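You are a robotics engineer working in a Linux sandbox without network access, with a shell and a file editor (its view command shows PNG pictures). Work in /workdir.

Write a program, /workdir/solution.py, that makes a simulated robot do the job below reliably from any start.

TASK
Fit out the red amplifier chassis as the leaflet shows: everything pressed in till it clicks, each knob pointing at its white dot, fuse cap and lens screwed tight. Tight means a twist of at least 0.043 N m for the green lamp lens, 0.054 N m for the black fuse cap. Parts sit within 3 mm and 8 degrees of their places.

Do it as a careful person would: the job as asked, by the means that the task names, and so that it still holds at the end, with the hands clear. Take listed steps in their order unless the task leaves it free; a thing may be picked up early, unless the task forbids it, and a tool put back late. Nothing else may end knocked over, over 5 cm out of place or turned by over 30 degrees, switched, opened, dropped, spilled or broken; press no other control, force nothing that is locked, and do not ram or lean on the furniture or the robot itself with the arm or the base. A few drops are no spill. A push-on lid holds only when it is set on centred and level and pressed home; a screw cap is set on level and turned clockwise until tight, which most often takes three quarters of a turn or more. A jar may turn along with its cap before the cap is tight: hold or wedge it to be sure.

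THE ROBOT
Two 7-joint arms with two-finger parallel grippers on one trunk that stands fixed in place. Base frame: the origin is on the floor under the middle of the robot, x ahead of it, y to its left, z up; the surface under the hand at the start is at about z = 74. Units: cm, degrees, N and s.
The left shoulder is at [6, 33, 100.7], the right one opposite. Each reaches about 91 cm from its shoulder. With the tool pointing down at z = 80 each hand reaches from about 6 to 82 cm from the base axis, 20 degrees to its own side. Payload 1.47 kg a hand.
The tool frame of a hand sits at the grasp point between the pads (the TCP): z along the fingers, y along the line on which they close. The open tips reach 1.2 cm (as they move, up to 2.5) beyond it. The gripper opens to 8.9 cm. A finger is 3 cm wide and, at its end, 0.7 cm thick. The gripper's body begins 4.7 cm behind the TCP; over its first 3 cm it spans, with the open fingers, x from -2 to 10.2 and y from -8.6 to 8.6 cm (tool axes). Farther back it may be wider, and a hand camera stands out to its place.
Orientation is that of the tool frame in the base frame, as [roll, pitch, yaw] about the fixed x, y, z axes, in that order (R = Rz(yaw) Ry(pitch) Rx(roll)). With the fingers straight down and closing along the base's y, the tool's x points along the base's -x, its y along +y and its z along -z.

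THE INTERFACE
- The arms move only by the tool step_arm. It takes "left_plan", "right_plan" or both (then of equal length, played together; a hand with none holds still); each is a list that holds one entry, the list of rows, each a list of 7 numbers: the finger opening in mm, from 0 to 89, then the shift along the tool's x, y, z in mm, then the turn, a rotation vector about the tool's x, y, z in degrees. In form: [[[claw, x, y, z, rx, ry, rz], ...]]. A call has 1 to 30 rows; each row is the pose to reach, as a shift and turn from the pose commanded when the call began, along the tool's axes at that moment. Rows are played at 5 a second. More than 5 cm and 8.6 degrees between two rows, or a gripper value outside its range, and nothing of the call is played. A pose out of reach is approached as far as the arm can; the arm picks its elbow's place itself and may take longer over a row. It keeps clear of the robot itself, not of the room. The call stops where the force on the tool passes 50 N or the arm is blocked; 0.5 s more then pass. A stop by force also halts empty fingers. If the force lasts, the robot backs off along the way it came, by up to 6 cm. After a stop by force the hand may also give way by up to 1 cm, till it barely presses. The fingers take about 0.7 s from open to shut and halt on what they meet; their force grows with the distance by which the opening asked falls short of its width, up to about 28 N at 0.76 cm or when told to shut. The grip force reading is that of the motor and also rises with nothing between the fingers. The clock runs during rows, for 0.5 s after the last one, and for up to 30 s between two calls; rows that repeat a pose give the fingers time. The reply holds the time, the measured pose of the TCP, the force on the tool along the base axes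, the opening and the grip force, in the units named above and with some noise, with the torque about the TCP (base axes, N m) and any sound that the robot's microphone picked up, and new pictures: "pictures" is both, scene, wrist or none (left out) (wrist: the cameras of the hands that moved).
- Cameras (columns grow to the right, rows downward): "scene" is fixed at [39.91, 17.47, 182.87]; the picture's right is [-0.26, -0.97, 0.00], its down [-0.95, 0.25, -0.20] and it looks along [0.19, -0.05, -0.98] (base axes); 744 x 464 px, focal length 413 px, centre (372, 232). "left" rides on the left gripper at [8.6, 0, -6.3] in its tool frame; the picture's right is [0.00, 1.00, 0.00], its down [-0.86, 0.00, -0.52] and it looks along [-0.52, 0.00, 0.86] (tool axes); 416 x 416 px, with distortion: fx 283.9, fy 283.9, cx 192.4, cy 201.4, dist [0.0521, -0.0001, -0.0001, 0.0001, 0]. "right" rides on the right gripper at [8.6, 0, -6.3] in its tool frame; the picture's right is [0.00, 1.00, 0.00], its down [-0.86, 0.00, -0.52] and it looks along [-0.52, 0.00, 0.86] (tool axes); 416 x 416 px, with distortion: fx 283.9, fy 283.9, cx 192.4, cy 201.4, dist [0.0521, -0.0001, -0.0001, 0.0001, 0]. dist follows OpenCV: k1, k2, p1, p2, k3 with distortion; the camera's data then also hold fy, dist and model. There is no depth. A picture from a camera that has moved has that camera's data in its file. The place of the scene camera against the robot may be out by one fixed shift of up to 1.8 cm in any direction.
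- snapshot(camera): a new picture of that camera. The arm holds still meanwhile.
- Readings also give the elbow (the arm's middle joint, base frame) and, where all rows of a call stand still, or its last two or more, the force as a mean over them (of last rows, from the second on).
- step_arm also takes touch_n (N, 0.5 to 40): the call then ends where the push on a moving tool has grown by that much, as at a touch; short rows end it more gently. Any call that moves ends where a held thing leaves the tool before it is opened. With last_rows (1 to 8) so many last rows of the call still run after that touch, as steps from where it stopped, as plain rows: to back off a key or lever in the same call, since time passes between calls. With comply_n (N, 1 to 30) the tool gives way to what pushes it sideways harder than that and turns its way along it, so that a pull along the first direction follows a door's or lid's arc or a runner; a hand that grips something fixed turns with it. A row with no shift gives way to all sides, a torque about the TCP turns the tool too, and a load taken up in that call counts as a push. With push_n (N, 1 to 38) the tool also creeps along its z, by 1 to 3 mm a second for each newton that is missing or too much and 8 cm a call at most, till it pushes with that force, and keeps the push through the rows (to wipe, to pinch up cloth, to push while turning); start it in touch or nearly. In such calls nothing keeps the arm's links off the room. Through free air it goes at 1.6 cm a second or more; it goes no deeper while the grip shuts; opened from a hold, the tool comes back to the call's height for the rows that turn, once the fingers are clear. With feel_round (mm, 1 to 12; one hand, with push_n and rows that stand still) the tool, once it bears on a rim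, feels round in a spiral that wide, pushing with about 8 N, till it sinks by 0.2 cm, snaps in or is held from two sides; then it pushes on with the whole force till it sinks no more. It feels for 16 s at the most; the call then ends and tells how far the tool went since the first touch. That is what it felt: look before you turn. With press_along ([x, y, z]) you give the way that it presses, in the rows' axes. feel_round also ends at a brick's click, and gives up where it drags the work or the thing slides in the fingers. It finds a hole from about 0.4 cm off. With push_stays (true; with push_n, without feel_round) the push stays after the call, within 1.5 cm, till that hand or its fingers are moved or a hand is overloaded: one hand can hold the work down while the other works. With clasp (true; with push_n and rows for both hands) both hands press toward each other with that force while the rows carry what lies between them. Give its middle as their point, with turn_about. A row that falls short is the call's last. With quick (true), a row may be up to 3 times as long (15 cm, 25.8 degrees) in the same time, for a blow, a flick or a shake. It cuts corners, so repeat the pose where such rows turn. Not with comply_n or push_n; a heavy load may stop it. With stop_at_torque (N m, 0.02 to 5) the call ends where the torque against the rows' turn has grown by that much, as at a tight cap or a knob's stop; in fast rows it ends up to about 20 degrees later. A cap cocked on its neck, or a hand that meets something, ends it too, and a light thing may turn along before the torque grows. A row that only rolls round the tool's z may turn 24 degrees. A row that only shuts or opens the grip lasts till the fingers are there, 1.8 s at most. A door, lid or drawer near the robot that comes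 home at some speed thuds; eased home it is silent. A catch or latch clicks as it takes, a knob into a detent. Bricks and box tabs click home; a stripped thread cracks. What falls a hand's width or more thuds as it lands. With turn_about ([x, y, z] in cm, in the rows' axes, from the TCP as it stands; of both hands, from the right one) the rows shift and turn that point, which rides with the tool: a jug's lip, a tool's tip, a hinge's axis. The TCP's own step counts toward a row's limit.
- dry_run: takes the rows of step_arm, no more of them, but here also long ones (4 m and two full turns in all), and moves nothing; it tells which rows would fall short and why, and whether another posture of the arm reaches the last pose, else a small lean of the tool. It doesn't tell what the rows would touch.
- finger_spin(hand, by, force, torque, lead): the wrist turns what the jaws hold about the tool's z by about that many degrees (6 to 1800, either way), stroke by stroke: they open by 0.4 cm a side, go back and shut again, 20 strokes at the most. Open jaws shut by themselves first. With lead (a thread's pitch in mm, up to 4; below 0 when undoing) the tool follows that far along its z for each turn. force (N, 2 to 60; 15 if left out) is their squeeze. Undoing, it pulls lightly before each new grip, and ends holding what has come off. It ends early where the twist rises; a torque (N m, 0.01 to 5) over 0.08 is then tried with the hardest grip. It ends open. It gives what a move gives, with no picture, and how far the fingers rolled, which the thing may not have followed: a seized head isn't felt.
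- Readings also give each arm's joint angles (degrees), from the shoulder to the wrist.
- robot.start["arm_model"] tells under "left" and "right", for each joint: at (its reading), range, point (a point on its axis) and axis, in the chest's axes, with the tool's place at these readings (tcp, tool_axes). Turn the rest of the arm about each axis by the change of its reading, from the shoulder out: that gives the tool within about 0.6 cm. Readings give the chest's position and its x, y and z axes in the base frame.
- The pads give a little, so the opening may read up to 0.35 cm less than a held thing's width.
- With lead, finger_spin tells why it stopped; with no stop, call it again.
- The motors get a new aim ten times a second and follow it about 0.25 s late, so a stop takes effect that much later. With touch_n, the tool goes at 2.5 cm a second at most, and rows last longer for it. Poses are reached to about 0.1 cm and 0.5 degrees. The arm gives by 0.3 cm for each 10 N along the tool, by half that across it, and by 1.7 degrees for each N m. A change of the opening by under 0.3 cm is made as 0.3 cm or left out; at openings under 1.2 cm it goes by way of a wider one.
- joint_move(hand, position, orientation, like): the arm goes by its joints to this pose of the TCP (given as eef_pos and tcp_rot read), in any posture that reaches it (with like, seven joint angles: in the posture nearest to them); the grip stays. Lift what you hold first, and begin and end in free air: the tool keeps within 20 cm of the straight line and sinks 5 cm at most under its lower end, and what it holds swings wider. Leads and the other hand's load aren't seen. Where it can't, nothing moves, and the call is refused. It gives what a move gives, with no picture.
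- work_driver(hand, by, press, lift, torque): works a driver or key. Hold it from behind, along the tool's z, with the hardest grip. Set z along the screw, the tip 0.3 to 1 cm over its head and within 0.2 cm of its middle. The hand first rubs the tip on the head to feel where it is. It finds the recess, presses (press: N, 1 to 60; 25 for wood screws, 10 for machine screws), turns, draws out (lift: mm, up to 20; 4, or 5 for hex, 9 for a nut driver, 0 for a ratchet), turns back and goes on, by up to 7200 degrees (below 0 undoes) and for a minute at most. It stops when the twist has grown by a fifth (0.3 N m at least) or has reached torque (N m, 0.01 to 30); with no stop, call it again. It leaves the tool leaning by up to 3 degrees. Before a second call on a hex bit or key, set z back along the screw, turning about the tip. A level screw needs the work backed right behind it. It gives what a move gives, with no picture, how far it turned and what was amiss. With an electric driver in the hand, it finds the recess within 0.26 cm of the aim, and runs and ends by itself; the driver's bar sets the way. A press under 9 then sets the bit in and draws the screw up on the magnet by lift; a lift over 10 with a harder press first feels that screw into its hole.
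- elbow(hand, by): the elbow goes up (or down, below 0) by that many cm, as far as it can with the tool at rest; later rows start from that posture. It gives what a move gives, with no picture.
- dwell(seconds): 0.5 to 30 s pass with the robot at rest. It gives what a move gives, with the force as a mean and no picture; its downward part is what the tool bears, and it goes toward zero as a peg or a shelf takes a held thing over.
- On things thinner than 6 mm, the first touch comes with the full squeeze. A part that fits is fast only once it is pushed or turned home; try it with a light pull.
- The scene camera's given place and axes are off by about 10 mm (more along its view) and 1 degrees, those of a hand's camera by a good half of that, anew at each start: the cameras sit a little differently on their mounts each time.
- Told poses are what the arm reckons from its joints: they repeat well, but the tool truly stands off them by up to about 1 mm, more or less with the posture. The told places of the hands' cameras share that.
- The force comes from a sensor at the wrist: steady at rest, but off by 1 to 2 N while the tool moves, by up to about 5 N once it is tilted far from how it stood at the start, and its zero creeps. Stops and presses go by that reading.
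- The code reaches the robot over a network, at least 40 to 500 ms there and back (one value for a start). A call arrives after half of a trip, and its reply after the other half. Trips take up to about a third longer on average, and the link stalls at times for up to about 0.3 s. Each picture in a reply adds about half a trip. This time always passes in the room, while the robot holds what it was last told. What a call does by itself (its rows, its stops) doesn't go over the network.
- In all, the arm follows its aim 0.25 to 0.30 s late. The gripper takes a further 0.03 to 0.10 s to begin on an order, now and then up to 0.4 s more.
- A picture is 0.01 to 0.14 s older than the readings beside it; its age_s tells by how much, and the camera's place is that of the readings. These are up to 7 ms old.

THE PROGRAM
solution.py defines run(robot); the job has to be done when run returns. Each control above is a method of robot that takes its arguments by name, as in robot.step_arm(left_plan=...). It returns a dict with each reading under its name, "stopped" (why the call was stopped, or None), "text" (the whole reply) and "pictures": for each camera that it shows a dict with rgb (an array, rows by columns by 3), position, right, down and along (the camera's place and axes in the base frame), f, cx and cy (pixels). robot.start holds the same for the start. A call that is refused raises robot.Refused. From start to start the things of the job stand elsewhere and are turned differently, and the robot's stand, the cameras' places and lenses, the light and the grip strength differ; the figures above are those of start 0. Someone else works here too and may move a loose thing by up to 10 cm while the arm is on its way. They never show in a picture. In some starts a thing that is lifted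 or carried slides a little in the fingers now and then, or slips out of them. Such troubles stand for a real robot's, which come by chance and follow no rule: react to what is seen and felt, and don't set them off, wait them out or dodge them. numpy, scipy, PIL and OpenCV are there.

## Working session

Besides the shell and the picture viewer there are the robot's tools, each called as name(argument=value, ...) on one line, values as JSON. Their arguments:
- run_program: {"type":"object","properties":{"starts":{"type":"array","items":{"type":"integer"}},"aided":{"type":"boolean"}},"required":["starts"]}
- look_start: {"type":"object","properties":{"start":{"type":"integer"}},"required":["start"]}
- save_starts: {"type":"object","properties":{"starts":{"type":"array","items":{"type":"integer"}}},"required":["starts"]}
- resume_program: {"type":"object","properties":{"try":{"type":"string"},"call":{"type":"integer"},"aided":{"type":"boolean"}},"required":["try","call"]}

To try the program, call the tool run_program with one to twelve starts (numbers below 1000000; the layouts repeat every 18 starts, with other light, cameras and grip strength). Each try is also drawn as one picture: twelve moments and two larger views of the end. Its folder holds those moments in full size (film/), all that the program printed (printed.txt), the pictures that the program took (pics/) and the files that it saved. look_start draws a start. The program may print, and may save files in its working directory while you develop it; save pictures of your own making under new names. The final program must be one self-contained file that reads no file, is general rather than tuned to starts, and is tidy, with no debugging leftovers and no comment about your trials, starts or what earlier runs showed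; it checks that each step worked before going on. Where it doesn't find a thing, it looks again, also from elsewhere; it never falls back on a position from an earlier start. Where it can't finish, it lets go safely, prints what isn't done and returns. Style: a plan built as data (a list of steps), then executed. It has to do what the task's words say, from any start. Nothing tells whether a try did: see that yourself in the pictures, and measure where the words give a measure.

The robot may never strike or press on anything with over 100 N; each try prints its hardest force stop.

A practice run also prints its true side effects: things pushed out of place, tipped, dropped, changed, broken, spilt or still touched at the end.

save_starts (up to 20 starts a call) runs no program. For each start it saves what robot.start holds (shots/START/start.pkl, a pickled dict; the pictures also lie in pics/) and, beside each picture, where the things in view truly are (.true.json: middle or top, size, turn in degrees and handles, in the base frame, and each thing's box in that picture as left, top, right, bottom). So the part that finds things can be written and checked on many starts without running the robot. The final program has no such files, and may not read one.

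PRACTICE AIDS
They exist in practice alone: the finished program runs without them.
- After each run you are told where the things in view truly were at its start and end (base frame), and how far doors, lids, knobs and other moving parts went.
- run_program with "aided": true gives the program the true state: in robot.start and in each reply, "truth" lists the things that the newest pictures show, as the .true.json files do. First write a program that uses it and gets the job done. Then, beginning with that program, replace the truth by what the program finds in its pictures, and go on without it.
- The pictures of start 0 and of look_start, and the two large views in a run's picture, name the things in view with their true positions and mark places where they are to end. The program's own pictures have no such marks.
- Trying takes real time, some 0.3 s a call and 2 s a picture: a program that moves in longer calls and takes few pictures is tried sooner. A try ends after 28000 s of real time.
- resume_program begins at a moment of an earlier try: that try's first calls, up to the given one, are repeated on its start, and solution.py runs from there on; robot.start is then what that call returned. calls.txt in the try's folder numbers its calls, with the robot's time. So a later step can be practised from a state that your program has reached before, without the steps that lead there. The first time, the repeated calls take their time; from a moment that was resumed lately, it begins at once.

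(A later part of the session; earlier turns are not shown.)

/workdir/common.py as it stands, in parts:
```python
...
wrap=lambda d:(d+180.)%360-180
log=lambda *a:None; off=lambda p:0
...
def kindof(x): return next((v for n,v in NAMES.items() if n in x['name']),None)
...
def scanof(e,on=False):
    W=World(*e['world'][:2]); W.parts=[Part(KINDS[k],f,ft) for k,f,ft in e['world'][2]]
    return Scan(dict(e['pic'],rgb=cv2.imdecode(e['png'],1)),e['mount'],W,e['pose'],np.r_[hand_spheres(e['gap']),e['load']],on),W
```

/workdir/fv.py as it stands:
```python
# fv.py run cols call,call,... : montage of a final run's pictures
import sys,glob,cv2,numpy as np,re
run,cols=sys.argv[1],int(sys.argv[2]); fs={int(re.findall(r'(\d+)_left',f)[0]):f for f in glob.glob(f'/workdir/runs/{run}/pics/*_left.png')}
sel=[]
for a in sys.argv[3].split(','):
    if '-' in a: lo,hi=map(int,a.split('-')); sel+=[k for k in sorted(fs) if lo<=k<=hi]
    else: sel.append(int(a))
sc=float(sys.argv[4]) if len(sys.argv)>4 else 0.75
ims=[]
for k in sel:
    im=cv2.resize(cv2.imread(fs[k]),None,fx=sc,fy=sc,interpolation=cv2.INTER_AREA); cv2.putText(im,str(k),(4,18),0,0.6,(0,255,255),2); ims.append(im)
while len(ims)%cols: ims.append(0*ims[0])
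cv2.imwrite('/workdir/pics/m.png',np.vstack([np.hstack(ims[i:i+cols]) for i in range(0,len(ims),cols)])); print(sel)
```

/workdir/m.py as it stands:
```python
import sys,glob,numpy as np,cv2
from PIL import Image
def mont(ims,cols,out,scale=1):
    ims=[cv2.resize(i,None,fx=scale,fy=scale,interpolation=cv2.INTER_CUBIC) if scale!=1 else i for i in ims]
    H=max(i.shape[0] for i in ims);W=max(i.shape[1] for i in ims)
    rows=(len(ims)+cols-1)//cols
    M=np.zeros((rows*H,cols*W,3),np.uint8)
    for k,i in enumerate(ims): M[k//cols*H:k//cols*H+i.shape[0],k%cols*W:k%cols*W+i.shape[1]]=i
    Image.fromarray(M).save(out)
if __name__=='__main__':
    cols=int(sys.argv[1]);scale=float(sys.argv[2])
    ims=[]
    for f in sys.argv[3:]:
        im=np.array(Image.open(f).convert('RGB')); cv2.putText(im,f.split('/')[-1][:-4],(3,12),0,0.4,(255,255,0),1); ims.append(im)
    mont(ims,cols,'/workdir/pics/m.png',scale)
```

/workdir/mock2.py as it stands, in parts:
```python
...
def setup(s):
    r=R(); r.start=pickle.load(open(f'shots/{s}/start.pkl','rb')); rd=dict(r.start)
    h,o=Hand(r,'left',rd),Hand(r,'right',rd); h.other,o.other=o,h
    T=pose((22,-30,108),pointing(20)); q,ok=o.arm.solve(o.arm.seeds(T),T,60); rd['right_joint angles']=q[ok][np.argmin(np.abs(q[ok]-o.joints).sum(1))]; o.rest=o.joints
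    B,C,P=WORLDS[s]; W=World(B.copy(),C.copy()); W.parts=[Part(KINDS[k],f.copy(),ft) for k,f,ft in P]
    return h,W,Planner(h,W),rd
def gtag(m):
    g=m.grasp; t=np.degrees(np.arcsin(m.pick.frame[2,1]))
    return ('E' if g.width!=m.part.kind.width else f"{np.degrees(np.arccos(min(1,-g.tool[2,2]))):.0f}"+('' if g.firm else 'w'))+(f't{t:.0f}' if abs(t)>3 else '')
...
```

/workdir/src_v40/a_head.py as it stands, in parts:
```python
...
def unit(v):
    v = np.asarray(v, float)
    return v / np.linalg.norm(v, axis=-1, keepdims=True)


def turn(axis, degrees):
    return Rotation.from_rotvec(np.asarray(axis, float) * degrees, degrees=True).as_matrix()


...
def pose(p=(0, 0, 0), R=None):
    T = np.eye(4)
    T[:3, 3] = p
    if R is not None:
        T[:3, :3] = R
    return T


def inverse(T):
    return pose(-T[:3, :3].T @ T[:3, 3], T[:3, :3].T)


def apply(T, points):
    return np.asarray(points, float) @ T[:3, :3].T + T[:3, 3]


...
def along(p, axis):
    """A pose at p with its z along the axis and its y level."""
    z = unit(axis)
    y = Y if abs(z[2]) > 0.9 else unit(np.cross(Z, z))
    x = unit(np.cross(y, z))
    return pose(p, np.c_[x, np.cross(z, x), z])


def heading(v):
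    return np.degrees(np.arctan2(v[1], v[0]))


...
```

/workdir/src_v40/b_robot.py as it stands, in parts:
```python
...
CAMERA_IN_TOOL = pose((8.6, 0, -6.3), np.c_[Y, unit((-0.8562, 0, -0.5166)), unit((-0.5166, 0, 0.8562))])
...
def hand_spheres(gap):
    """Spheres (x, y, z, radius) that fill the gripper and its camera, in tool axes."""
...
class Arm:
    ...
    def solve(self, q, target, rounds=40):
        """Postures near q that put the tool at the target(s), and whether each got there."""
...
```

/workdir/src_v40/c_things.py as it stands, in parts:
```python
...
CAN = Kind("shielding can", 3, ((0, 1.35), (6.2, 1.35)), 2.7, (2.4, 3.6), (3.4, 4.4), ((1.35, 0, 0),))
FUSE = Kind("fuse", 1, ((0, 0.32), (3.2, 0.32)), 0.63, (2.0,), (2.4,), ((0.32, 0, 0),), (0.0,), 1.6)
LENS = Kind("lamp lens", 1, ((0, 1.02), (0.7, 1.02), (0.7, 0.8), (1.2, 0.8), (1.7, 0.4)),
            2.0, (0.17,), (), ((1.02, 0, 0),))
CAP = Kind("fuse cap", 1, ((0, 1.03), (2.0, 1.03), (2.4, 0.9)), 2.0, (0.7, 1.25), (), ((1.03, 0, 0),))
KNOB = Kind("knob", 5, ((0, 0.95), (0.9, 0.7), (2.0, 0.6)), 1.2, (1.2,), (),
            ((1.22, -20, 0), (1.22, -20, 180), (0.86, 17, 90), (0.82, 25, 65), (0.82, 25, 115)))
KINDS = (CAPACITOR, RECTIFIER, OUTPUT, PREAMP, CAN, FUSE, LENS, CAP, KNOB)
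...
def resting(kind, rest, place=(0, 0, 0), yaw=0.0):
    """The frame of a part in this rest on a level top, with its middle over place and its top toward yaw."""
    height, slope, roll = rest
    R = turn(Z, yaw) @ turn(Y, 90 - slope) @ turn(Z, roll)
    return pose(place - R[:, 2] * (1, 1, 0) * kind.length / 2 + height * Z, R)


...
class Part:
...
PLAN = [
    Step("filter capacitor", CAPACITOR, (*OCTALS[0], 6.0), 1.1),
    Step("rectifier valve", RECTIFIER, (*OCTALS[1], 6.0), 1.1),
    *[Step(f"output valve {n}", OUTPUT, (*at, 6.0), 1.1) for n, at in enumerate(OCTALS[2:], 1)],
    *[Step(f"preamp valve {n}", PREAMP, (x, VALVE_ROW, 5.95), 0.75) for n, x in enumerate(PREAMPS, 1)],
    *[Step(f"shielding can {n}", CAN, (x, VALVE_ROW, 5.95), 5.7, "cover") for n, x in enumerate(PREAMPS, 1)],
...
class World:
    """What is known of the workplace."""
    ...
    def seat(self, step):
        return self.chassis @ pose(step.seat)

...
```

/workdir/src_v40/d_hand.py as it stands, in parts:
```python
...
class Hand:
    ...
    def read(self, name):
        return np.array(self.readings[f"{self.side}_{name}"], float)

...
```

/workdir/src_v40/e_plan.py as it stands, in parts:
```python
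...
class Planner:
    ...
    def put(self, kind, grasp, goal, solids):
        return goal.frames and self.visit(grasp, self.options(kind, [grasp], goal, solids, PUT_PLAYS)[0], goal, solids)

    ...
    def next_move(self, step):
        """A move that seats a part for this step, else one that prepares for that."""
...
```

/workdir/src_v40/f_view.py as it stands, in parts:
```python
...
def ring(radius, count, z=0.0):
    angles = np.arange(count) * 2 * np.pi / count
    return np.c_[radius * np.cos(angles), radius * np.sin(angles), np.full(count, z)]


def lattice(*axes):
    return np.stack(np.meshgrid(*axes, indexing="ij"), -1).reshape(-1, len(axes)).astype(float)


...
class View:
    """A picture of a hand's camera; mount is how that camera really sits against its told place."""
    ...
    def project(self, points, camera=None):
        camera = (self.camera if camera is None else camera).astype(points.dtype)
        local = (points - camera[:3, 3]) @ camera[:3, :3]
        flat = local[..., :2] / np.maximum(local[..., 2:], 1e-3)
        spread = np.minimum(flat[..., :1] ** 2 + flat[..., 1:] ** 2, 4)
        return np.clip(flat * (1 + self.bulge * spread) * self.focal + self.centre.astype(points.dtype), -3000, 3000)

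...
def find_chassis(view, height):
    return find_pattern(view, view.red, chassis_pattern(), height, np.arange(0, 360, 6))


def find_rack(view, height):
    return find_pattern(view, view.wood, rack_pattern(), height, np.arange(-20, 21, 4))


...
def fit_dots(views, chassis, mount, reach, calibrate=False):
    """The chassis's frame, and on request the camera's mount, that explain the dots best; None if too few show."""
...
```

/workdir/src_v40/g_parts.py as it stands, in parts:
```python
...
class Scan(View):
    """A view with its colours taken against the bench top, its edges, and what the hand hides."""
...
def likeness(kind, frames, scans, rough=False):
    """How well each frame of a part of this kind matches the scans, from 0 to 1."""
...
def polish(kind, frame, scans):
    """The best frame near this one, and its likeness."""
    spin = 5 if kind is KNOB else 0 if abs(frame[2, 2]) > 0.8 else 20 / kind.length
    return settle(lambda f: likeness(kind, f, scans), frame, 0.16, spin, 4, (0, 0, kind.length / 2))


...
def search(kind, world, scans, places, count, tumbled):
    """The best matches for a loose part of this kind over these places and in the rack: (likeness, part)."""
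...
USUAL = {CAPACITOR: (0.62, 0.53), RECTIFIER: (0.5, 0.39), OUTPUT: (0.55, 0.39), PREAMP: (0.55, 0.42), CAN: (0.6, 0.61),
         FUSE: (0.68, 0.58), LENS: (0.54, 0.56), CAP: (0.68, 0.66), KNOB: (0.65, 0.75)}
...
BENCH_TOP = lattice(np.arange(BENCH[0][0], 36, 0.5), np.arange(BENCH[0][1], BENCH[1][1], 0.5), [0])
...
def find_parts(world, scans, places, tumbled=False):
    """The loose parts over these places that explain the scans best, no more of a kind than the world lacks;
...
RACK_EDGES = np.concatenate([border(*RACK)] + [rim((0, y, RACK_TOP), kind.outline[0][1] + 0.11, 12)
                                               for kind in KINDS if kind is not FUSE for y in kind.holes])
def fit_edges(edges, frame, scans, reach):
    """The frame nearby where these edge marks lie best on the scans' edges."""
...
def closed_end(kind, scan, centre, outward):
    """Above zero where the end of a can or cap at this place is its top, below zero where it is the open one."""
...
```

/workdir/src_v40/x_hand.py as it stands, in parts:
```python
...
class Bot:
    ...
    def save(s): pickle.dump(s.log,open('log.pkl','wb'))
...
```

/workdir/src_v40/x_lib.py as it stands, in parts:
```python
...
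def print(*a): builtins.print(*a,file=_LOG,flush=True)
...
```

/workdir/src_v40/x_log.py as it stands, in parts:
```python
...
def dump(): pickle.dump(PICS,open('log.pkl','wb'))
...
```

View /workdir/pics/m.png

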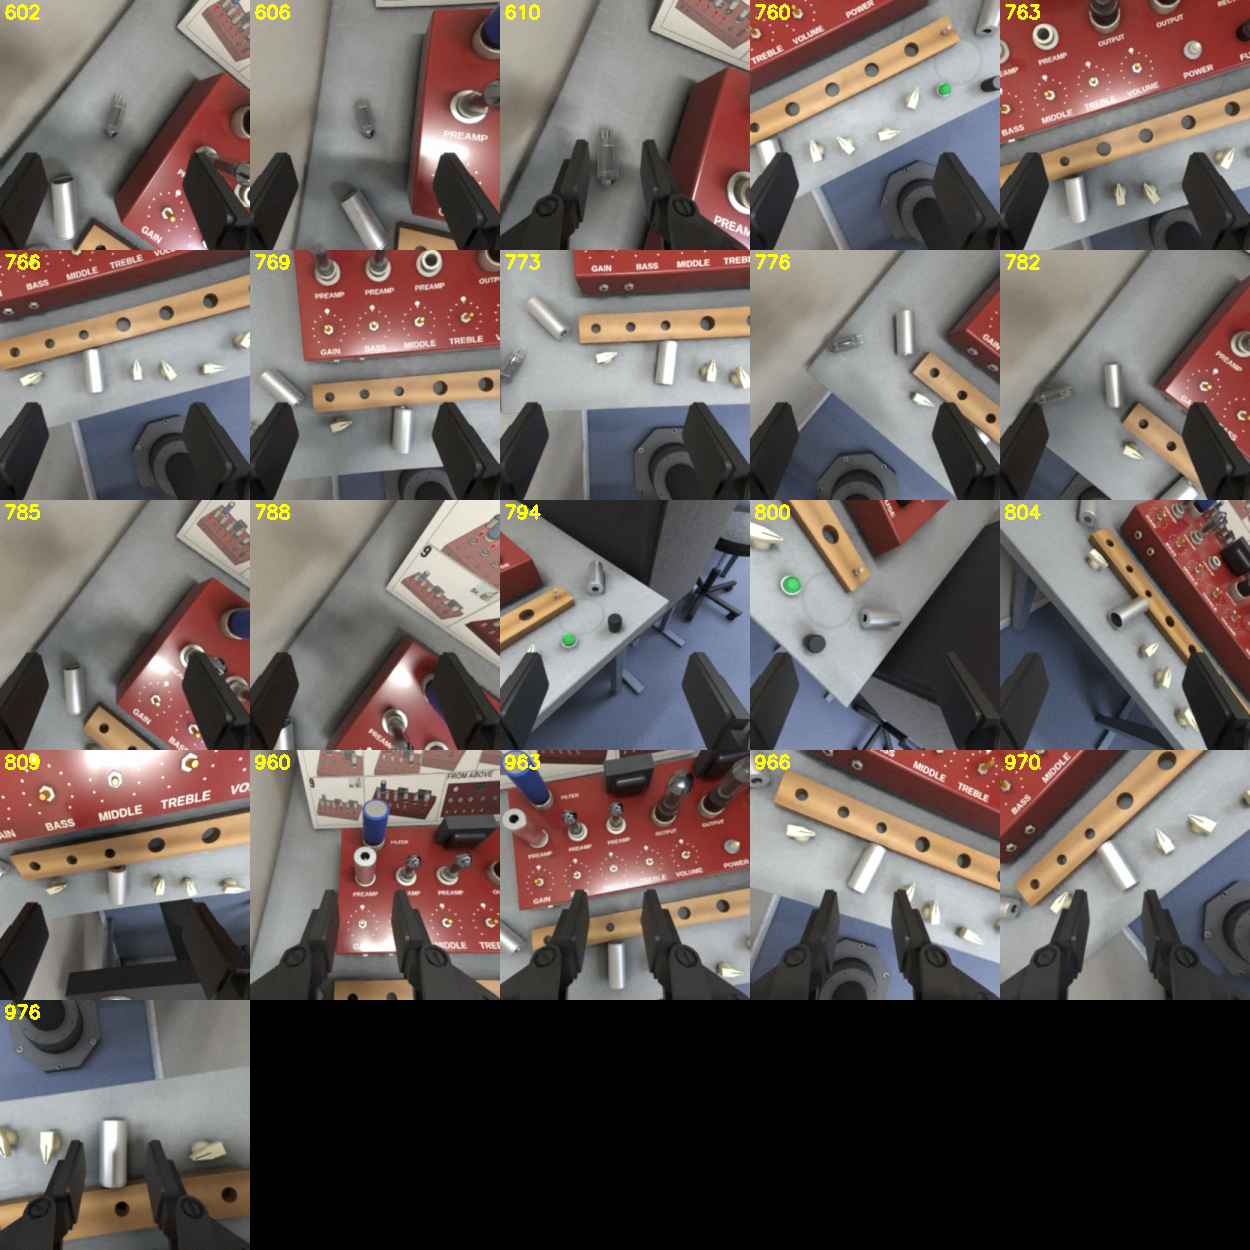

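```bash
cd /workdir && python3 fv.py 040_start202 4 1022,1026,1033,1056,1063,1127,1130,1135 0.75
cat > w22.py <<'E'
from mock2 import *
h,W,PL,rd=setup(4)
print(W.bench[:3,3],W.chassis[:3,3])
rest=[p for p in W.parts if p.kind in (FUSE,LENS,CAP,KNOB)]
W.parts=rest+[Part(s.kind,W.seat(s),True) for s in PLAN[:9]]
step=PLAN[9]
for y in (42.4,41.4,40.4,39.4,38.4):
    can=Part(CAN,pose((56.6,y,W.bench[2,3]))); W.parts.append(can)
    try: m=PL.next_move(step); print(y,gtag(m),m.put.goal.place,W.wary,m.part.kind.name)
    except Trouble as e: print(y,e)
    W.parts.remove(can)
E
OMP_NUM_THREADS=1 python3 w22.py
```

```text
[1022, 1026, 1033, 1056, 1063, 1127, 1130, 1135]
[62.37 -8.09 74.04] [77.59 13.4  74.04]
42.4 12 seat True shielding can
41.4 12 seat True shielding can
40.4 12 seat True shielding can
39.4 12 seat True shielding can
38.4 12 seat True shielding can
```

View /workdir/pics/m.png

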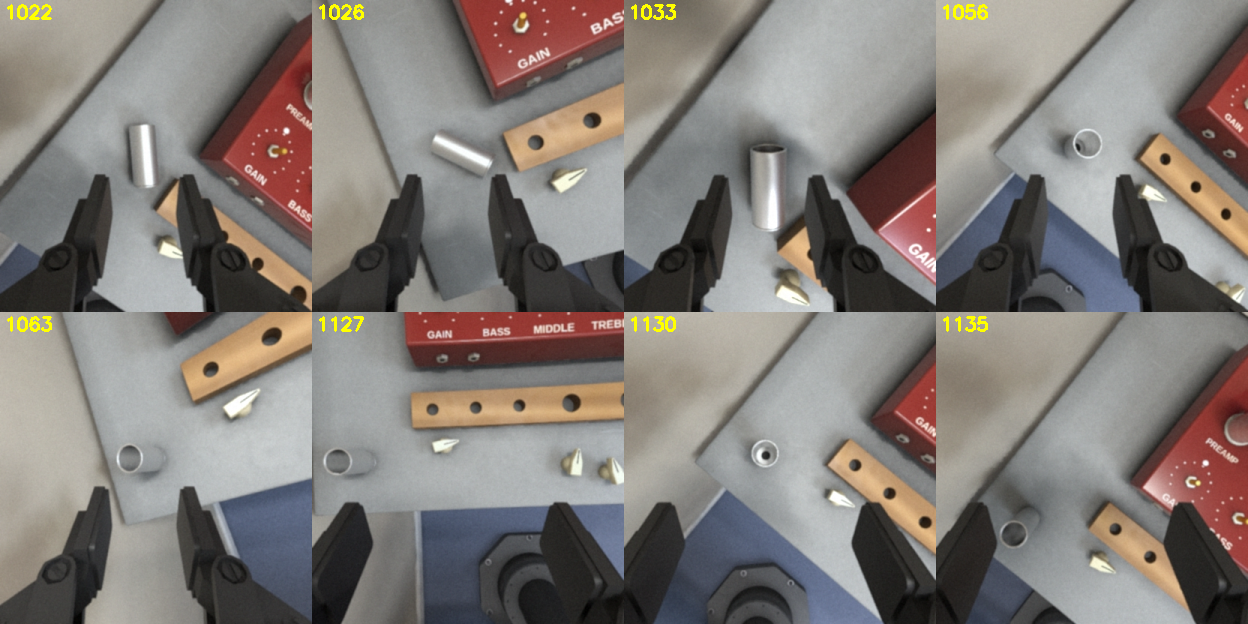

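```bash
cd /workdir && cat common.py; cat > fin.py <<'E'
# offline replay of a final run's pictures
from mock2 import *
import glob,re,json,cv2
exec(open('src/h_eyes.py').read())
def pics(run):
    out={}
    for f in glob.glob(f'/workdir/runs/{run}/pics/*_left.json'):
        d=json.load(open(f)); d['file']=f[:-4]+'png'; out[int(re.findall(r'(\d+)_left',f)[0])]=d
    return dict(sorted(out.items()))
def load(d): return dict(d,rgb=cv2.imread(d['file'])[...,::-1].copy())
def world(run):
    try: return pickle.load(open(f'/tmp/fw_{run}.pkl','rb'))
    except Exception: pass
    P=pics(run); K=[k for k in P if k>0]; mount=np.eye(4)
    v=View(load(P[K[0]]),mount); ch=find_chassis(v,74)[0]
    views=[View(load(P[k]),mount) for k in K[1:10]]
    for reach in (2.6,0.5):
        ch,mount=fit_dots(views,ch,mount,reach,calibrate=True)
        for v in views: v.camera=v.told@mount
    b=find_rack(View(load(P[K[10]]),mount),ch[2,3])[0]; W=World(b,ch)
    b=fit_edges(RACK_EDGES,b,[scan(P[k],mount,W) for k in K[11:26]],0.6)
    pickle.dump((b,ch,mount),open(f'/tmp/fw_{run}.pkl','wb')); return b,ch,mount
def scan(d,mount,W,gap=8.9,on=False):
    told=pose(d['position'],np.c_[d['right'],d['down'],d['along']])
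    return Scan(load(d),mount,W,told@inverse(CAMERA_IN_TOOL),hand_spheres(gap),on)
E
cat > w23.py <<'E'
from fin import *
run='040_start202'; P=pics(run); b,ch,mount=world(run); W=World(b,ch); print(b[:3,3],ch[:3,3])
W.parts=[Part(s.kind,W.seat(s),True) for s in PLAN[:9]]
S=[scan(P[k],mount,W) for k in P if 1102<=k<=1141]
for p in find_parts(W,S,apply(W.bench,BENCH_TOP)): print(p.kind.name,p.middle,p.stands,(likeness(p.kind,p.frame[None],S)/USUAL[p.kind][int(p.stands)]).round(2))
up=pose((56.6,42.4,b[2,3])); dn=up@pose(6.2*Z,turn(X,180))
for name,F in (('up',up),('down',dn)):
    f,s=polish(CAN,F,S); print(name,f[:3,3],s)
    print([(k,round(float(polish(CAN,F,[scan(P[k],mount,W,4.2 if k<1070 else 8.9)])[1]),2)) for k in (1056,1063,1127,1130,1135)])
for k in (1056,1063,1127,1130,1135): print(k,closed_end(CAN,scan(P[k],mount,W),apply(up,6.2*Z),Z))
for sc,p in search(CAN,W,S,apply(W.bench,BENCH_TOP),8,False): print(round(sc,2),p.middle,p.frame[:3,2])
E
OMP_NUM_THREADS=1 python3 w23.py
```

```text
import os,sys,pickle,json,time,glob
for f in ('a_head','b_robot','c_things','f_view','g_parts'):
    if os.path.exists(f'/workdir/src/{f}.py'): exec(compile(open(f'/workdir/src/{f}.py').read(),f'/workdir/src/{f}.py','exec'))
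from m import mont
wrap=lambda d:(d+180.)%360-180
log=lambda *a:None; off=lambda p:0
from PIL import Image
np.set_printoptions(precision=2,suppress=True,linewidth=170)
STARTS=(18,19,20,21,23,24,25,26,27,34)
def save(im,n='m'): Image.fromarray(np.clip(im,0,255).astype(np.uint8)).save(f'/workdir/pics/{n}.png')
NAMES={'capacitor':CAPACITOR,'rectifier':RECTIFIER,'output':OUTPUT,'preamp':PREAMP,'shielding':CAN,'cartridge':FUSE,'lens':LENS,'fuse cap':CAP,'knob':KNOB}
def kindof(x): return next((v for n,v in NAMES.items() if n in x['name']),None)
def alltruth(L):
    out=[]
    for e in L[::-1]:
        for x in e['truth'] or []:
            if kindof(x) and not any(o['name']==x['name'] and np.linalg.norm(np.subtract(o['centre'],x['centre']))<1 for o in out): out.append(x)
    return out
def load(s):
    L=pickle.load(open(f'runs/018_start{s}/log.pkl','rb')); M,C,B=pickle.load(open('cal.pkl','rb'))[s]
    if s==20: M=pose((0.25,0.2,0.1),turn((0.26,0.6,0),1)); C=pose((84.6,14.7,74),turn(Z,100)); B[2,3]=74
    W=World(B,C); sv=[e for e in L if e['tag']=='survey']
    return L,W,[Scan(e['pic'],M,W,e['pose'],hand_spheres(e['gap'])) for e in sv],alltruth(L)
def loadrun(run):
    return pickle.load(open(glob.glob(f'/workdir/runs/{run}')[0]+'/log.pkl','rb'))
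def scanof(e,on=False):
    W=World(*e['world'][:2]); W.parts=[Part(KINDS[k],f,ft) for k,f,ft in e['world'][2]]
    return Scan(dict(e['pic'],rgb=cv2.imdecode(e['png'],1)),e['mount'],W,e['pose'],np.r_[hand_spheres(e['gap']),e['load']],on),W
[62.5  -8.06 74.09] [77.69 13.47 74.09]
fuse [62.5  -8.06 75.69] True [1.19]
knob [52.79  5.95 75.09] True [1.08]
knob [58.21 32.25 75.09] True [1.07]
knob [55.73  0.17 75.09] True [1.06]
fuse cap [ 52.44 -11.37  75.29] True [1.06]
knob [55.28 16.75 75.09] True [1.03]
knob [54.1  12.25 75.09] True [1.01]
lamp lens [54.98 -4.81 74.94] True [1.01]
shielding can [93.19 39.14 75.44] False [0.83]
up [56.56 42.36 74.09] 0.37958038354710033
[(1056, 0.4), (1063, 0.34), (1127, 0.33), (1130, 0.54), (1135, 0.3)]
down [56.5  42.52 80.29] 0.40309213039710967
[(1056, 0.5), (1063, 0.39), (1127, 0.4), (1130, 0.62), (1135, 0.31)]
1056 -0.391445
1063 -0.44879535
1127 -0.40943602
1130 0.4000578
1135 -0.53112465
0.5 [93.19 39.14 75.44] [ 0.03 -1.    0.  ]
0.48 [94.75 40.98 75.44] [1.   0.04 0.  ]
0.48 [93.56 26.16 75.44] [ 0.02 -1.    0.  ]
0.48 [93.21 39.15 75.44] [-0.03  1.    0.  ]
0.45 [92.91 28.15 75.44] [-0.15 -0.99  0.  ]
0.45 [92.45 38.09 75.44] [-0.18 -0.98  0.  ]
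0.38 [56.55 42.37 77.19] [0. 0. 1.]
0.36 [58.87 30.87 75.44] [-0.08  1.    0.  ]
```

```bash
cd /workdir && cat > w24.py <<'E'
from fin import *
run='040_start202'; P=pics(run); b,ch,mount=world(run); W=World(b,ch)
W.parts=[Part(s.kind,W.seat(s),True) for s in PLAN[:9]]
ims=[]
for k in (1135,1138,1141):
    s=scan(P[k],mount,W); im=load(P[k])['rgb']
    for c in ([93.19,39.14,75.44],[94.75,40.98,75.44],[93.56,26.16,75.44]):
        u=s.project(np.array([c]))[0]; cv2.circle(im,(int(u[0]),int(u[1])),4,(0,255,0),1)
    for x in (30,33,36):
        for u in s.project(apply(b,[(x,y,0) for y in range(-10,57,2)])): cv2.circle(im,(int(u[0]),int(u[1])),1,(0,0,255),-1)
    ims.append(im)
save(np.hstack(ims))
for k in (794,800,804,809,815,821): print(k,np.round(P[k]['position'],1),np.round(P[k]['along'],2))
E
OMP_NUM_THREADS=1 python3 w24.py; cp pics/m.png pics/m2.png; python3 fv.py 040_start202 4 809,815,821,824 0.75; grep -h "leaflet" runs/0*/printed.txt | head -3; python3 - <<'E'
import json,glob
for s in range(18):
    for x in json.load(open(f'/workdir/shots/{s}/pics/000_scene.true.json'))['things'] if 0 else []: pass
print(glob.glob('/workdir/shots/0/*')+glob.glob('/workdir/shots/0/pics/*'))
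E
```

```text
794 [42.3 -1.7 96. ] [ 0.42 -0.41 -0.81]
800 [49.4 -4.5 95. ] [ 0.44 -0.39 -0.81]
804 [40. 26. 95.] [ 0.58 -0.09 -0.81]
809 [73.8 20.5 94.9] [-0.58  0.09 -0.81]
815 [57.7 38.3 99. ] [ 0.21  0.02 -0.98]
821 [76.9 44.6 97.5] [-0.4  -0.07 -0.91]
[809, 815, 821, 824]
['/workdir/shots/0/start.pkl', '/workdir/shots/0/pics', '/workdir/shots/0/pics/000_scene.png', '/workdir/shots/0/pics/000_left.json', '/workdir/shots/0/pics/000_left.png', '/workdir/shots/0/pics/000_scene.json', '/workdir/shots/0/pics/000_scene.true.json', '/workdir/shots/0/pics/000_right.true.json', '/workdir/shots/0/pics/000_right.png', '/workdir/shots/0/pics/000_left.true.json', '/workdir/shots/0/pics/000_right.json']
```

View /workdir/pics/m2.png

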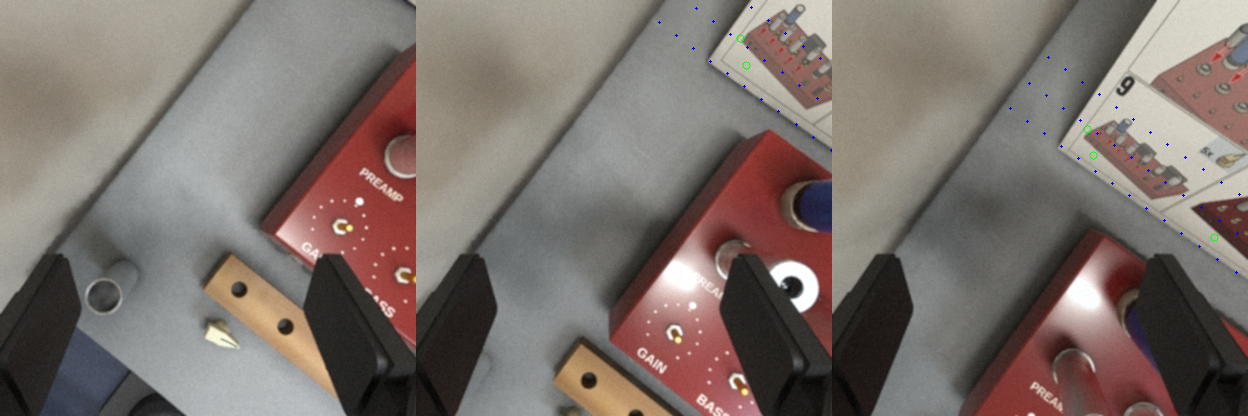

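View /workdir/pics/m.png

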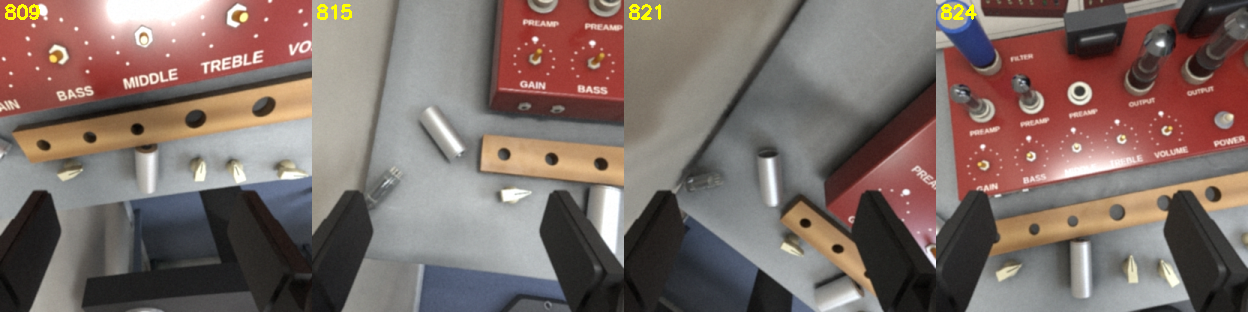

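```bash
cd /workdir && cat > w25.py <<'E'
from common import *
from multiprocessing import Pool
def one(run):
    L=pickle.load(open(run+'/log.pkl','rb'))
    first=next(i for i,e in enumerate(L) if e['world'] and any(KINDS[k] is CAN for k,f,ft in e['world'][2]))
    k0=first-15; last=first+9
    cans=[f for k,f,ft in L[min(last,len(L)-1)]['world'][2] if KINDS[k] is CAN and abs(f[2,2])<0.5]
    T=[x for e in L[:last] for x in e['truth'] if kindof(x) is CAN]
    S=[scanof(e)[0] for e in L[k0:first+7]]; out=[]
    for f in cans:
        p=Part(CAN,f); x=min(T,key=lambda x:np.linalg.norm(p.middle-x['centre']))
        if np.linalg.norm(p.middle-x['centre'])>1: continue
        rec=[]
        for n,s in enumerate(S):
            for z,way in ((0,-1),(6.2,1)):
                c=apply(f,(0,0,z)); o=way*f[:3,2]; face=unit(s.camera[:3,3]-c)@o
                F=along(c,o)[None]; seen=s.read(s.open,F,ring(1.4,12)).mean()
                if face>0.1 and seen>0.5:
                    u=s.project(c[None])[0]
                    rec.append(dict(n=n,way=way,face=face,seen=seen,v=closed_end(CAN,s,c,o),light=s.light.astype(np.float16),cam=s.camera,c=c,o=o,focal=s.focal,bulge=s.bulge,centre=s.centre,png=L[k0+n]['png']))
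        out.append((run.split('/')[-1],p.middle,wrap(x['yaw']-heading(f[:3,2])),rec))
    return out
if __name__=='__main__':
    runs=[r for r in sorted(glob.glob('/workdir/runs/03[04689]*')+glob.glob('/workdir/runs/033*')) if os.path.exists(r+'/log.pkl')]
    R=sum(Pool(2).map(one,runs),[]); pickle.dump(R,open('/tmp/ends.pkl','wb'))
    for run,m,dy,rec in R: print(run,m[:2].round(0),round(dy),' '.join(f"{'*' if r['n']>=15 else ''}{r['way']*r['v']:.2f}({r['face']*r['way']:.1f})" for r in rec))
E
time OMP_NUM_THREADS=1 python3 w25.py > /tmp/ends.txt; wc -l /tmp/ends.txt; tail -36 /tmp/ends.txt | cut -c1-190
```

```text
95 /tmp/ends.txt
036_start103 [42. 57.] -122 0.01(-0.2) 0.01(-0.1) 0.26(-0.4) *0.22(0.2) *0.64(-0.9) *0.20(0.1) *0.01(-0.2)
036_start94 [56. 38.] -180 0.01(-0.2) 0.37(0.3) 0.54(0.5) *0.40(-0.6) *0.38(0.6) *0.58(-0.6)
036_start94 [65. 40.] 180 0.08(0.1) 0.33(0.3) 0.06(-0.3) *0.48(0.7) *0.06(0.2) *0.18(-0.4) *0.44(0.8)
036_start94 [57. 23.] -180 0.15(0.3) 0.03(0.2) 0.12(0.1) *0.47(-0.5) *0.30(0.4) *0.31(-0.6) *0.13(0.2)
036_start99 [53. 47.] -180 0.52(0.4) *0.72(-0.5) *0.76(-0.6)
036_start99 [51. 39.] 179 0.13(0.2) 0.84(0.5) 0.13(0.2) 0.82(0.4) *0.99(-0.5) *0.99(-0.6)
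038_start105 [58. 49.] 180 0.56(-0.5) 0.35(-0.3) *0.77(-0.6) *0.38(-0.5)
038_start105 [54. 41.] 180 0.63(-0.4) 0.26(0.2) 0.60(0.4) *0.77(-0.6)
038_start108 [42. 21.] -180 0.29(-0.4) -0.05(-0.2) 0.24(0.2) 0.76(0.6) *0.70(0.4)
038_start108 [57. 40.] 180 0.11(0.3) 0.05(-0.1) *0.61(0.6) *0.11(-0.2) *0.01(0.1)
038_start108 [50. 42.] 180 0.73(0.4) 0.06(0.1) 0.27(0.3) *0.59(0.7) *0.67(0.4)
038_start109 [48. 49.] 179 0.17(0.2) *0.69(0.4) *1.01(0.5) *0.54(0.8)
038_start109 [50. 42.] -180 0.10(0.1) 0.71(0.4) *0.14(-0.5) *0.67(-0.6) *0.79(-0.6)
038_start109 [45. 33.] -180 0.34(-0.3) 0.40(-0.3) *0.30(0.2) *0.60(0.3) *0.92(0.6)
038_start120 [48. 46.] 180 0.63(0.4) *0.06(0.1) *0.65(0.3) *0.35(0.9)
038_start120 [42. 46.] 180 0.10(-0.3) -0.01(-0.3) *0.07(-0.2) *-0.03(-0.2) *0.32(0.2) *0.08(-0.4) *-0.05(-0.2)
038_start120 [43. 25.] 180 -0.04(-0.2) 0.34(0.3) 0.16(0.1) 0.88(0.6) *0.74(-0.6)
038_start121 [47. 43.] -179 0.14(0.2) 0.32(0.3) 0.04(0.6) *0.51(-0.6) *-0.17(0.8) *0.32(0.3)
038_start121 [67. 52.] -180 0.10(0.2) 0.96(0.5) 0.29(0.3) 0.06(-0.3) *0.56(0.8) *0.14(0.2) *0.20(-0.4) *0.92(0.5)
038_start121 [42. 57.] -122 -0.00(-0.2) 0.28(-0.4) *0.23(0.2) *0.64(-0.8) *0.09(0.1) *0.05(-0.2)
039_start107 [71. 45.] 90 -0.05(0.1) -0.25(-0.2) 0.03(0.2) *0.36(0.4) *-0.77(-0.4) *-0.74(-0.3)
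039_start107 [51. 41.] 179 0.74(0.5) 0.08(0.2) 0.31(0.1) *0.93(0.4) *1.02(0.6)
039_start107 [59. 40.] 180 0.08(0.2) 0.01(0.2) -0.05(-0.3) *0.26(-0.6) *0.27(0.4) *0.31(0.6)
039_start110 [55. 43.] 180 0.19(-0.3) -0.06(-0.1) -0.02(-0.2) *0.72(-0.6) *0.02(-0.3)
039_start110 [54. 33.] 180 -0.04(-0.1) 0.27(0.1) 0.17(0.1) 0.72(0.4) *0.73(-0.6)
039_start115 [54. 48.] -180 0.19(0.3) *0.60(0.6) *0.37(0.3) *0.58(0.7)
039_start115 [59. 49.] -179 0.38(0.3) 0.42(0.3) *0.08(0.2) *-0.08(-0.1) *0.89(0.6)
039_start115 [49. 33.] -180 0.07(-0.2) 0.42(-0.3) 0.51(-0.5) *0.35(-0.5) *0.82(0.6)
039_start117 [50. 39.] 180 0.77(0.5) 0.06(0.2) 0.05(0.1) 0.86(0.4) *0.90(-0.6) *0.61(-0.5)
039_start117 [53. 47.] -179 0.78(0.4) *0.86(-0.6) *0.81(-0.5)
039_start124 [54. 53.] 180 0.15(0.2) 0.30(0.2) *-0.12(-0.2) *0.76(0.4) *0.26(-0.3) *0.57(0.3) *0.84(0.5)
039_start124 [48. 46.] -180 -0.12(-0.2) 0.27(0.2) 0.30(0.4) *0.56(0.4) *0.66(-0.6)
039_start124 [67. 44.] 179 -0.25(-0.2) 0.19(0.3) 0.09(0.3) 0.01(0.1) *0.37(0.4) *-0.03(0.1) *0.01(0.2) *-0.22(-0.6)
039_start138 [48. 46.] -180 0.62(0.4) *0.08(0.1) *0.36(0.9) *0.59(0.3)
039_start138 [43. 25.] 180 0.04(-0.2) 0.43(0.3) 0.08(0.1) 0.98(0.6) *0.63(-0.6)
039_start138 [42. 46.] 180 0.24(-0.4) -0.03(-0.1) -0.15(-0.4) *0.07(-0.2) *0.01(-0.2) *0.00(-0.2) *0.30(0.2) *0.10(-0.4)
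real	0m59.995s
user	1m31.946s
sys	0m3.089s
```

```bash
cd /workdir && cat > w26.py <<'E'
from common import *
import cv2
R=pickle.load(open('/tmp/ends.pkl','rb')); D=[]
for cid,(run,m,dy,rec) in enumerate(R):
    flip=-1 if (run=='039_start107' and m[0]>70) else 1
    for r in rec: D.append(dict(r,y=r['way']*flip,cid=cid,run=run))
def view(r):
    v=View.__new__(View); v.camera,v.focal,v.bulge,v.centre=r['cam'],r['focal'],r['bulge'],r['centre']; v.light=r['light'].astype(np.float32); return v
def crop(r):
    im=cv2.imdecode(r['png'],1); u=view(r).project(r['c'][None])[0]
    c=cv2.resize(cv2.getRectSubPix(im,(52,52),(float(u[0]),float(u[1]))),(104,104),interpolation=cv2.INTER_CUBIC)
    cv2.putText(c,f"{'C' if r['y']>0 else 'O'} {r['v']:.2f} {r['face']:.1f}",(1,11),0,0.4,(255,255,0),1); return c
if __name__=='__main__':
    for lo,hi in ((0.1,0.2),(0.2,0.3),(0.3,0.45),(0.45,0.65),(0.65,1)):
        for y in (1,-1):
            v=np.array([r['v'] for r in D if lo<=r['face']<hi and r['y']==y]); print(lo,hi,y,len(v),np.percentile(v,(0,5,25,50,75,95,100)))
    good=sorted([r for r in D if r['face']>0.28],key=lambda r:r['v']*r['y'])[:48]
    ims=[crop(r) for r in good]; save(np.vstack([np.hstack(ims[i:i+12]) for i in range(0,48,12)]))
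    for name,f in (('sum',lambda r:r['v']*(r['face']>0.25)),('sq',lambda r:r['v']*abs(r['v'])*(r['face']>0.25))):
        t=np.zeros(len(R))
        for r in D: t[r['cid']]+=r['y']*f(r)
        print(name,np.sort(t)[:14])
E
OMP_NUM_THREADS=1 python3 w26.py
```

```text
0.1 0.2 1 89 [-0.03  0.02  0.08  0.11  0.17  0.3   0.39]
0.1 0.2 -1 37 [-0.26 -0.14 -0.05 -0.01  0.04  0.1   0.25]
0.2 0.3 1 56 [0.01 0.04 0.13 0.23 0.33 0.43 0.62]
0.2 0.3 -1 42 [-0.34 -0.29 -0.14 -0.06  0.03  0.1   0.12]
0.3 0.45 1 86 [0.07 0.2  0.39 0.61 0.73 0.92 1.02]
0.3 0.45 -1 49 [-0.63 -0.46 -0.29 -0.23 -0.1   0.08  0.36]
0.45 0.65 1 69 [0.04 0.37 0.62 0.77 0.92 1.12 1.21]
0.45 0.65 -1 74 [-1.16 -0.99 -0.81 -0.67 -0.52 -0.25  0.22]
0.65 1 1 24 [-0.17  0.35  0.44  0.54  0.59  0.7   0.77]
0.65 1 -1 5 [-0.92 -0.91 -0.87 -0.83 -0.64 -0.64 -0.64]
sum [0.17 0.19 0.39 0.42 0.6  0.69 0.71 0.72 0.75 0.79 0.82 0.84 0.85 0.9 ]
sq [0.02 0.04 0.09 0.13 0.22 0.23 0.28 0.36 0.37 0.38 0.39 0.4  0.4  0.41]
```

View /workdir/pics/m.png

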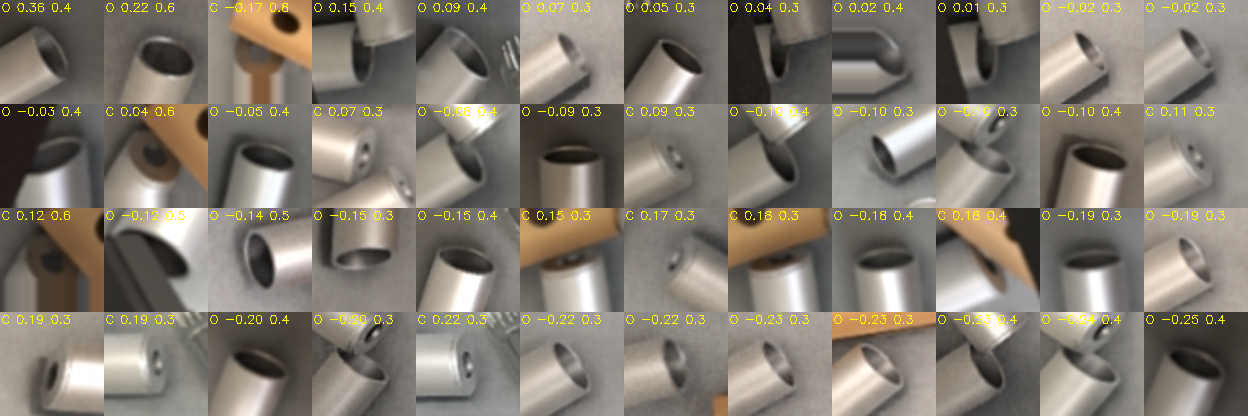

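```bash
cd /workdir && cat > w27.py <<'E'
from w26 import *
import itertools
from fin import pics,world,scan,World as W_
D=[r for r in D if r['face']>0.22 and r['seen']>0.9]
# add the final run's can
run='040_start202'; P=pics(run); b,ch,mount=world(run); W=World(b,ch); S=[scan(P[k],mount,W) for k in P if 745<=k<=821]
f=polish(CAN,resting(CAN,CAN.rests[0],np.array([64.5,40.2,b[2,3]]),42+180),S)[0]; n0=len(D)
for s in S:
    for z,way in ((0,-1),(6.2,1)):
        c=apply(f,(0,0,z)); o=way*f[:3,2]; face=unit(s.camera[:3,3]-c)@o
        if face>0.22 and s.read(s.open,along(c,o)[None],ring(1.4,12)).mean()>0.9:
            D.append(dict(cid=len(R),y=way,face=face,c=c,o=o,cam=s.camera,focal=s.focal,bulge=s.bulge,centre=s.centre,light=s.light,v=closed_end(CAN,s,c,o)))
print(f[:3,2],[(r['y'],round(r['face'],2),round(float(r['v']),2)) for r in D[n0:]])
RAD=(0.0,0.2,0.4,0.6,0.7,0.8,0.9,1.0,1.1,1.3,1.6)
shifts=lattice((-0.1,0,0.1),(-0.15,0,0.15),np.linspace(-0.6,0.6,13)); A=[]
for r in D:
    v=view(r); F=along(r['c'],r['o'])@[pose(s) for s in shifts]; A.append([v.read(v.light,F,ring(x,16)) for x in RAD])
pickle.dump((np.array(A,np.float32),RAD,np.array([(r['y'],r['face'],r['cid']) for r in D])),open('/tmp/ends2.pkl','wb'))
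E
OMP_NUM_THREADS=1 python3 w27.py; cat > w28.py <<'E'
import pickle,numpy as np,itertools
np.set_printoptions(precision=2,suppress=True,linewidth=170)
A,RAD,M=pickle.load(open('/tmp/ends2.pkl','rb')); y,face,cid=M.T; cid=cid.astype(int); print(A.shape)
feats={}
for i,j in itertools.permutations(range(len(RAD)),2):
    d=np.sort(A[:,j]-A[:,i],2)
    for q in (2,4,7): feats[(RAD[i],RAD[j],q)]=d[...,q].max(1)
def fit(X):
    X=np.c_[X,np.ones(len(X))]; w=np.zeros(X.shape[1]); t=(y+1)/2
    for _ in range(15):
        p=1/(1+np.exp(-X@w)); w-=np.linalg.solve((X.T*(p*(1-p)))@X+0.02*np.eye(len(w)),X.T@(p-t)+0.02*w)
    z=X@w; return np.log1p(np.exp(-y*z)).mean(),w,z
def show(keys):
    l,w,z=fit(np.array([feats[k] for k in keys]).T); t=np.bincount(cid,y*z); print(keys,round(l,3),w,'wrong',(y*z<0).sum(),np.sort(y*z)[:5],'cans',np.sort(t[np.bincount(cid)>0])[:6],t[-1].round(1))
show([(0.4,0.7,7),(1.0,1.3,7)])
K=list(feats); best=sorted(K,key=lambda k:fit(feats[k][:,None])[0])[:12]
pairs=sorted(((fit(np.c_[feats[a],feats[b]])[0],a,b) for a in best for b in K),key=lambda x:x[0])[:6]
for l,a,b in pairs: show([a,b])
l,a,b=pairs[0]
for l,c in sorted(((fit(np.c_[feats[a],feats[b],feats[c]])[0],c) for c in K))[:4]: show([a,b,c])
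E
OMP_NUM_THREADS=1 python3 w28.py
```

```text
[-0.74 -0.67  0.  ] [(1, np.float64(0.35), 0.46), (-1, np.float64(0.24), -0.14), (1, np.float64(0.78), 0.5), (-1, np.float64(0.35), -0.18)]
(353, 11, 117, 16)
[(0.4, 0.7, 7), (1.0, 1.3, 7)] 0.071 [  9.59 -19.67   1.73] wrong 7 [-2.76 -2.3  -2.15 -0.81 -0.61] cans [ 4.43  6.13  7.91  8.26  9.46 10.1 ] 18.8
[(0.8, 1.3, 7), (0.4, 0.7, 4)] 0.052 [-16.26  16.64   2.69] wrong 5 [-2.3  -1.46 -1.12 -0.21 -0.06] cans [ 2.84  8.79  9.24  9.44  9.56 11.39] 25.7
[(0.8, 1.3, 7), (0.4, 0.8, 4)] 0.053 [-16.59  14.94   2.4 ] wrong 6 [-3.   -1.3  -0.86 -0.36 -0.3 ] cans [ 2.6   8.13  9.5   9.57 10.28 10.56] 25.1
[(0.9, 1.3, 7), (0.4, 0.7, 4)] 0.056 [-17.57  14.     2.52] wrong 7 [-1.97 -1.85 -1.09 -0.54 -0.4 ] cans [ 4.09  6.03  9.6   9.78 10.33 11.89] 24.2
[(0.9, 1.3, 7), (0.0, 0.8, 2)] 0.057 [-16.43   8.6    2.37] wrong 6 [-2.11 -1.91 -1.55 -1.51 -0.33] cans [ 8.43  8.6   8.74  9.36 11.85 12.06] 22.2
[(0.8, 1.3, 7), (0.0, 0.9, 2)] 0.057 [-14.91   9.69   2.22] wrong 6 [-2.22 -2.18 -1.18 -1.03 -0.36] cans [ 7.51  8.04  8.35  8.41  9.95 10.16] 23.1
[(0.8, 1.3, 7), (0.0, 0.8, 2)] 0.057 [-14.85  10.09   2.47] wrong 7 [-2.56 -2.22 -1.3  -0.99 -0.24] cans [ 8.09  8.16  9.14  9.24  9.27 11.48] 23.1
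[(0.8, 1.3, 7), (0.4, 0.7, 4), (0.8, 0.4, 7)] 0.042 [-16.36  15.44  -8.09   4.67] wrong 4 [-2.46 -0.27 -0.18 -0.17  0.12] cans [ 3.55 10.15 10.84 10.87 11.78 12.38] 27.2
[(0.8, 1.3, 7), (0.4, 0.7, 4), (1.1, 0.0, 2)] 0.044 [-17.97  14.65  -5.5    4.41] wrong 5 [-1.33 -1.15 -0.66 -0.4  -0.06] cans [ 3.12  9.01 10.35 10.52 10.6  12.04] 28.3
[(0.8, 1.3, 7), (0.4, 0.7, 4), (1.0, 0.0, 2)] 0.044 [-17.86  14.86  -5.25   4.25] wrong 6 [-1.24 -1.05 -0.45 -0.34 -0.24] cans [ 3.14  9.29  9.76 10.4  10.99 12.08] 27.9
[(0.8, 1.3, 7), (0.4, 0.7, 4), (0.8, 0.2, 7)] 0.044 [-16.78  15.98  -5.66   4.71] wrong 5 [-2.2  -0.53 -0.5  -0.32 -0.24] cans [ 3.2   9.13 10.57 10.77 11.17 11.78] 28.6
```

```bash
cd /workdir && cat > w29.py <<'E'
from fin import *
run='040_start202'; P=pics(run); b,ch,mount=world(run); W=World(b,ch)
W.parts=[Part(s.kind,W.seat(s),True) for s in PLAN[:6]]
print([k for k in P if 720<=k<=830])
S=[scan(P[k],mount,W) for k in P if 745<=k<=788]; print(len(S))
parts=find_parts(W,S,apply(W.bench,BENCH_TOP))
for p in parts:
    if p.kind is CAN:
        print(p.middle,p.frame[:3,2])
        for k in (794,800,804,809,815,821):
            s=scan(P[k],mount,W)
            for z,way in ((0,-1),(6.2,1)):
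                c=apply(p.frame,(0,0,z)); o=way*p.frame[:3,2]; face=unit(s.camera[:3,3]-c)@o
                if face>0.1 and unit(c-s.camera[:3,3])@s.camera[:3,2]>0.98: print('  ',k,way,round(face,2),closed_end(CAN,s,c,o))
d=P[1033]; T=pose(d['position'],np.c_[d['right'],d['down'],d['along']])@inverse(CAMERA_IN_TOOL); print(T)
E
OMP_NUM_THREADS=1 python3 w29.py
```

```text
[722, 725, 729, 732, 735, 738, 741, 745, 748, 751, 754, 757, 760, 763, 766, 769, 773, 776, 782, 785, 788, 794, 800, 804, 809, 815, 821, 824, 829]
14
[ 62.2  -15.84  75.44] [-0.75  0.66  0.  ]
   800 1 0.58 0.94304067
[56.92 23.35 75.44] [-0.99  0.16  0.  ]
   804 1 0.59 -0.09126471
   809 -1 0.57 0.23450446
[93.56 25.84 75.44] [ 0.02 -1.    0.  ]
[[ 0.72  0.67  0.19 65.01]
 [ 0.65 -0.74  0.17 41.09]
 [ 0.26 -0.   -0.97 82.16]
 [ 0.    0.    0.    1.  ]]
```

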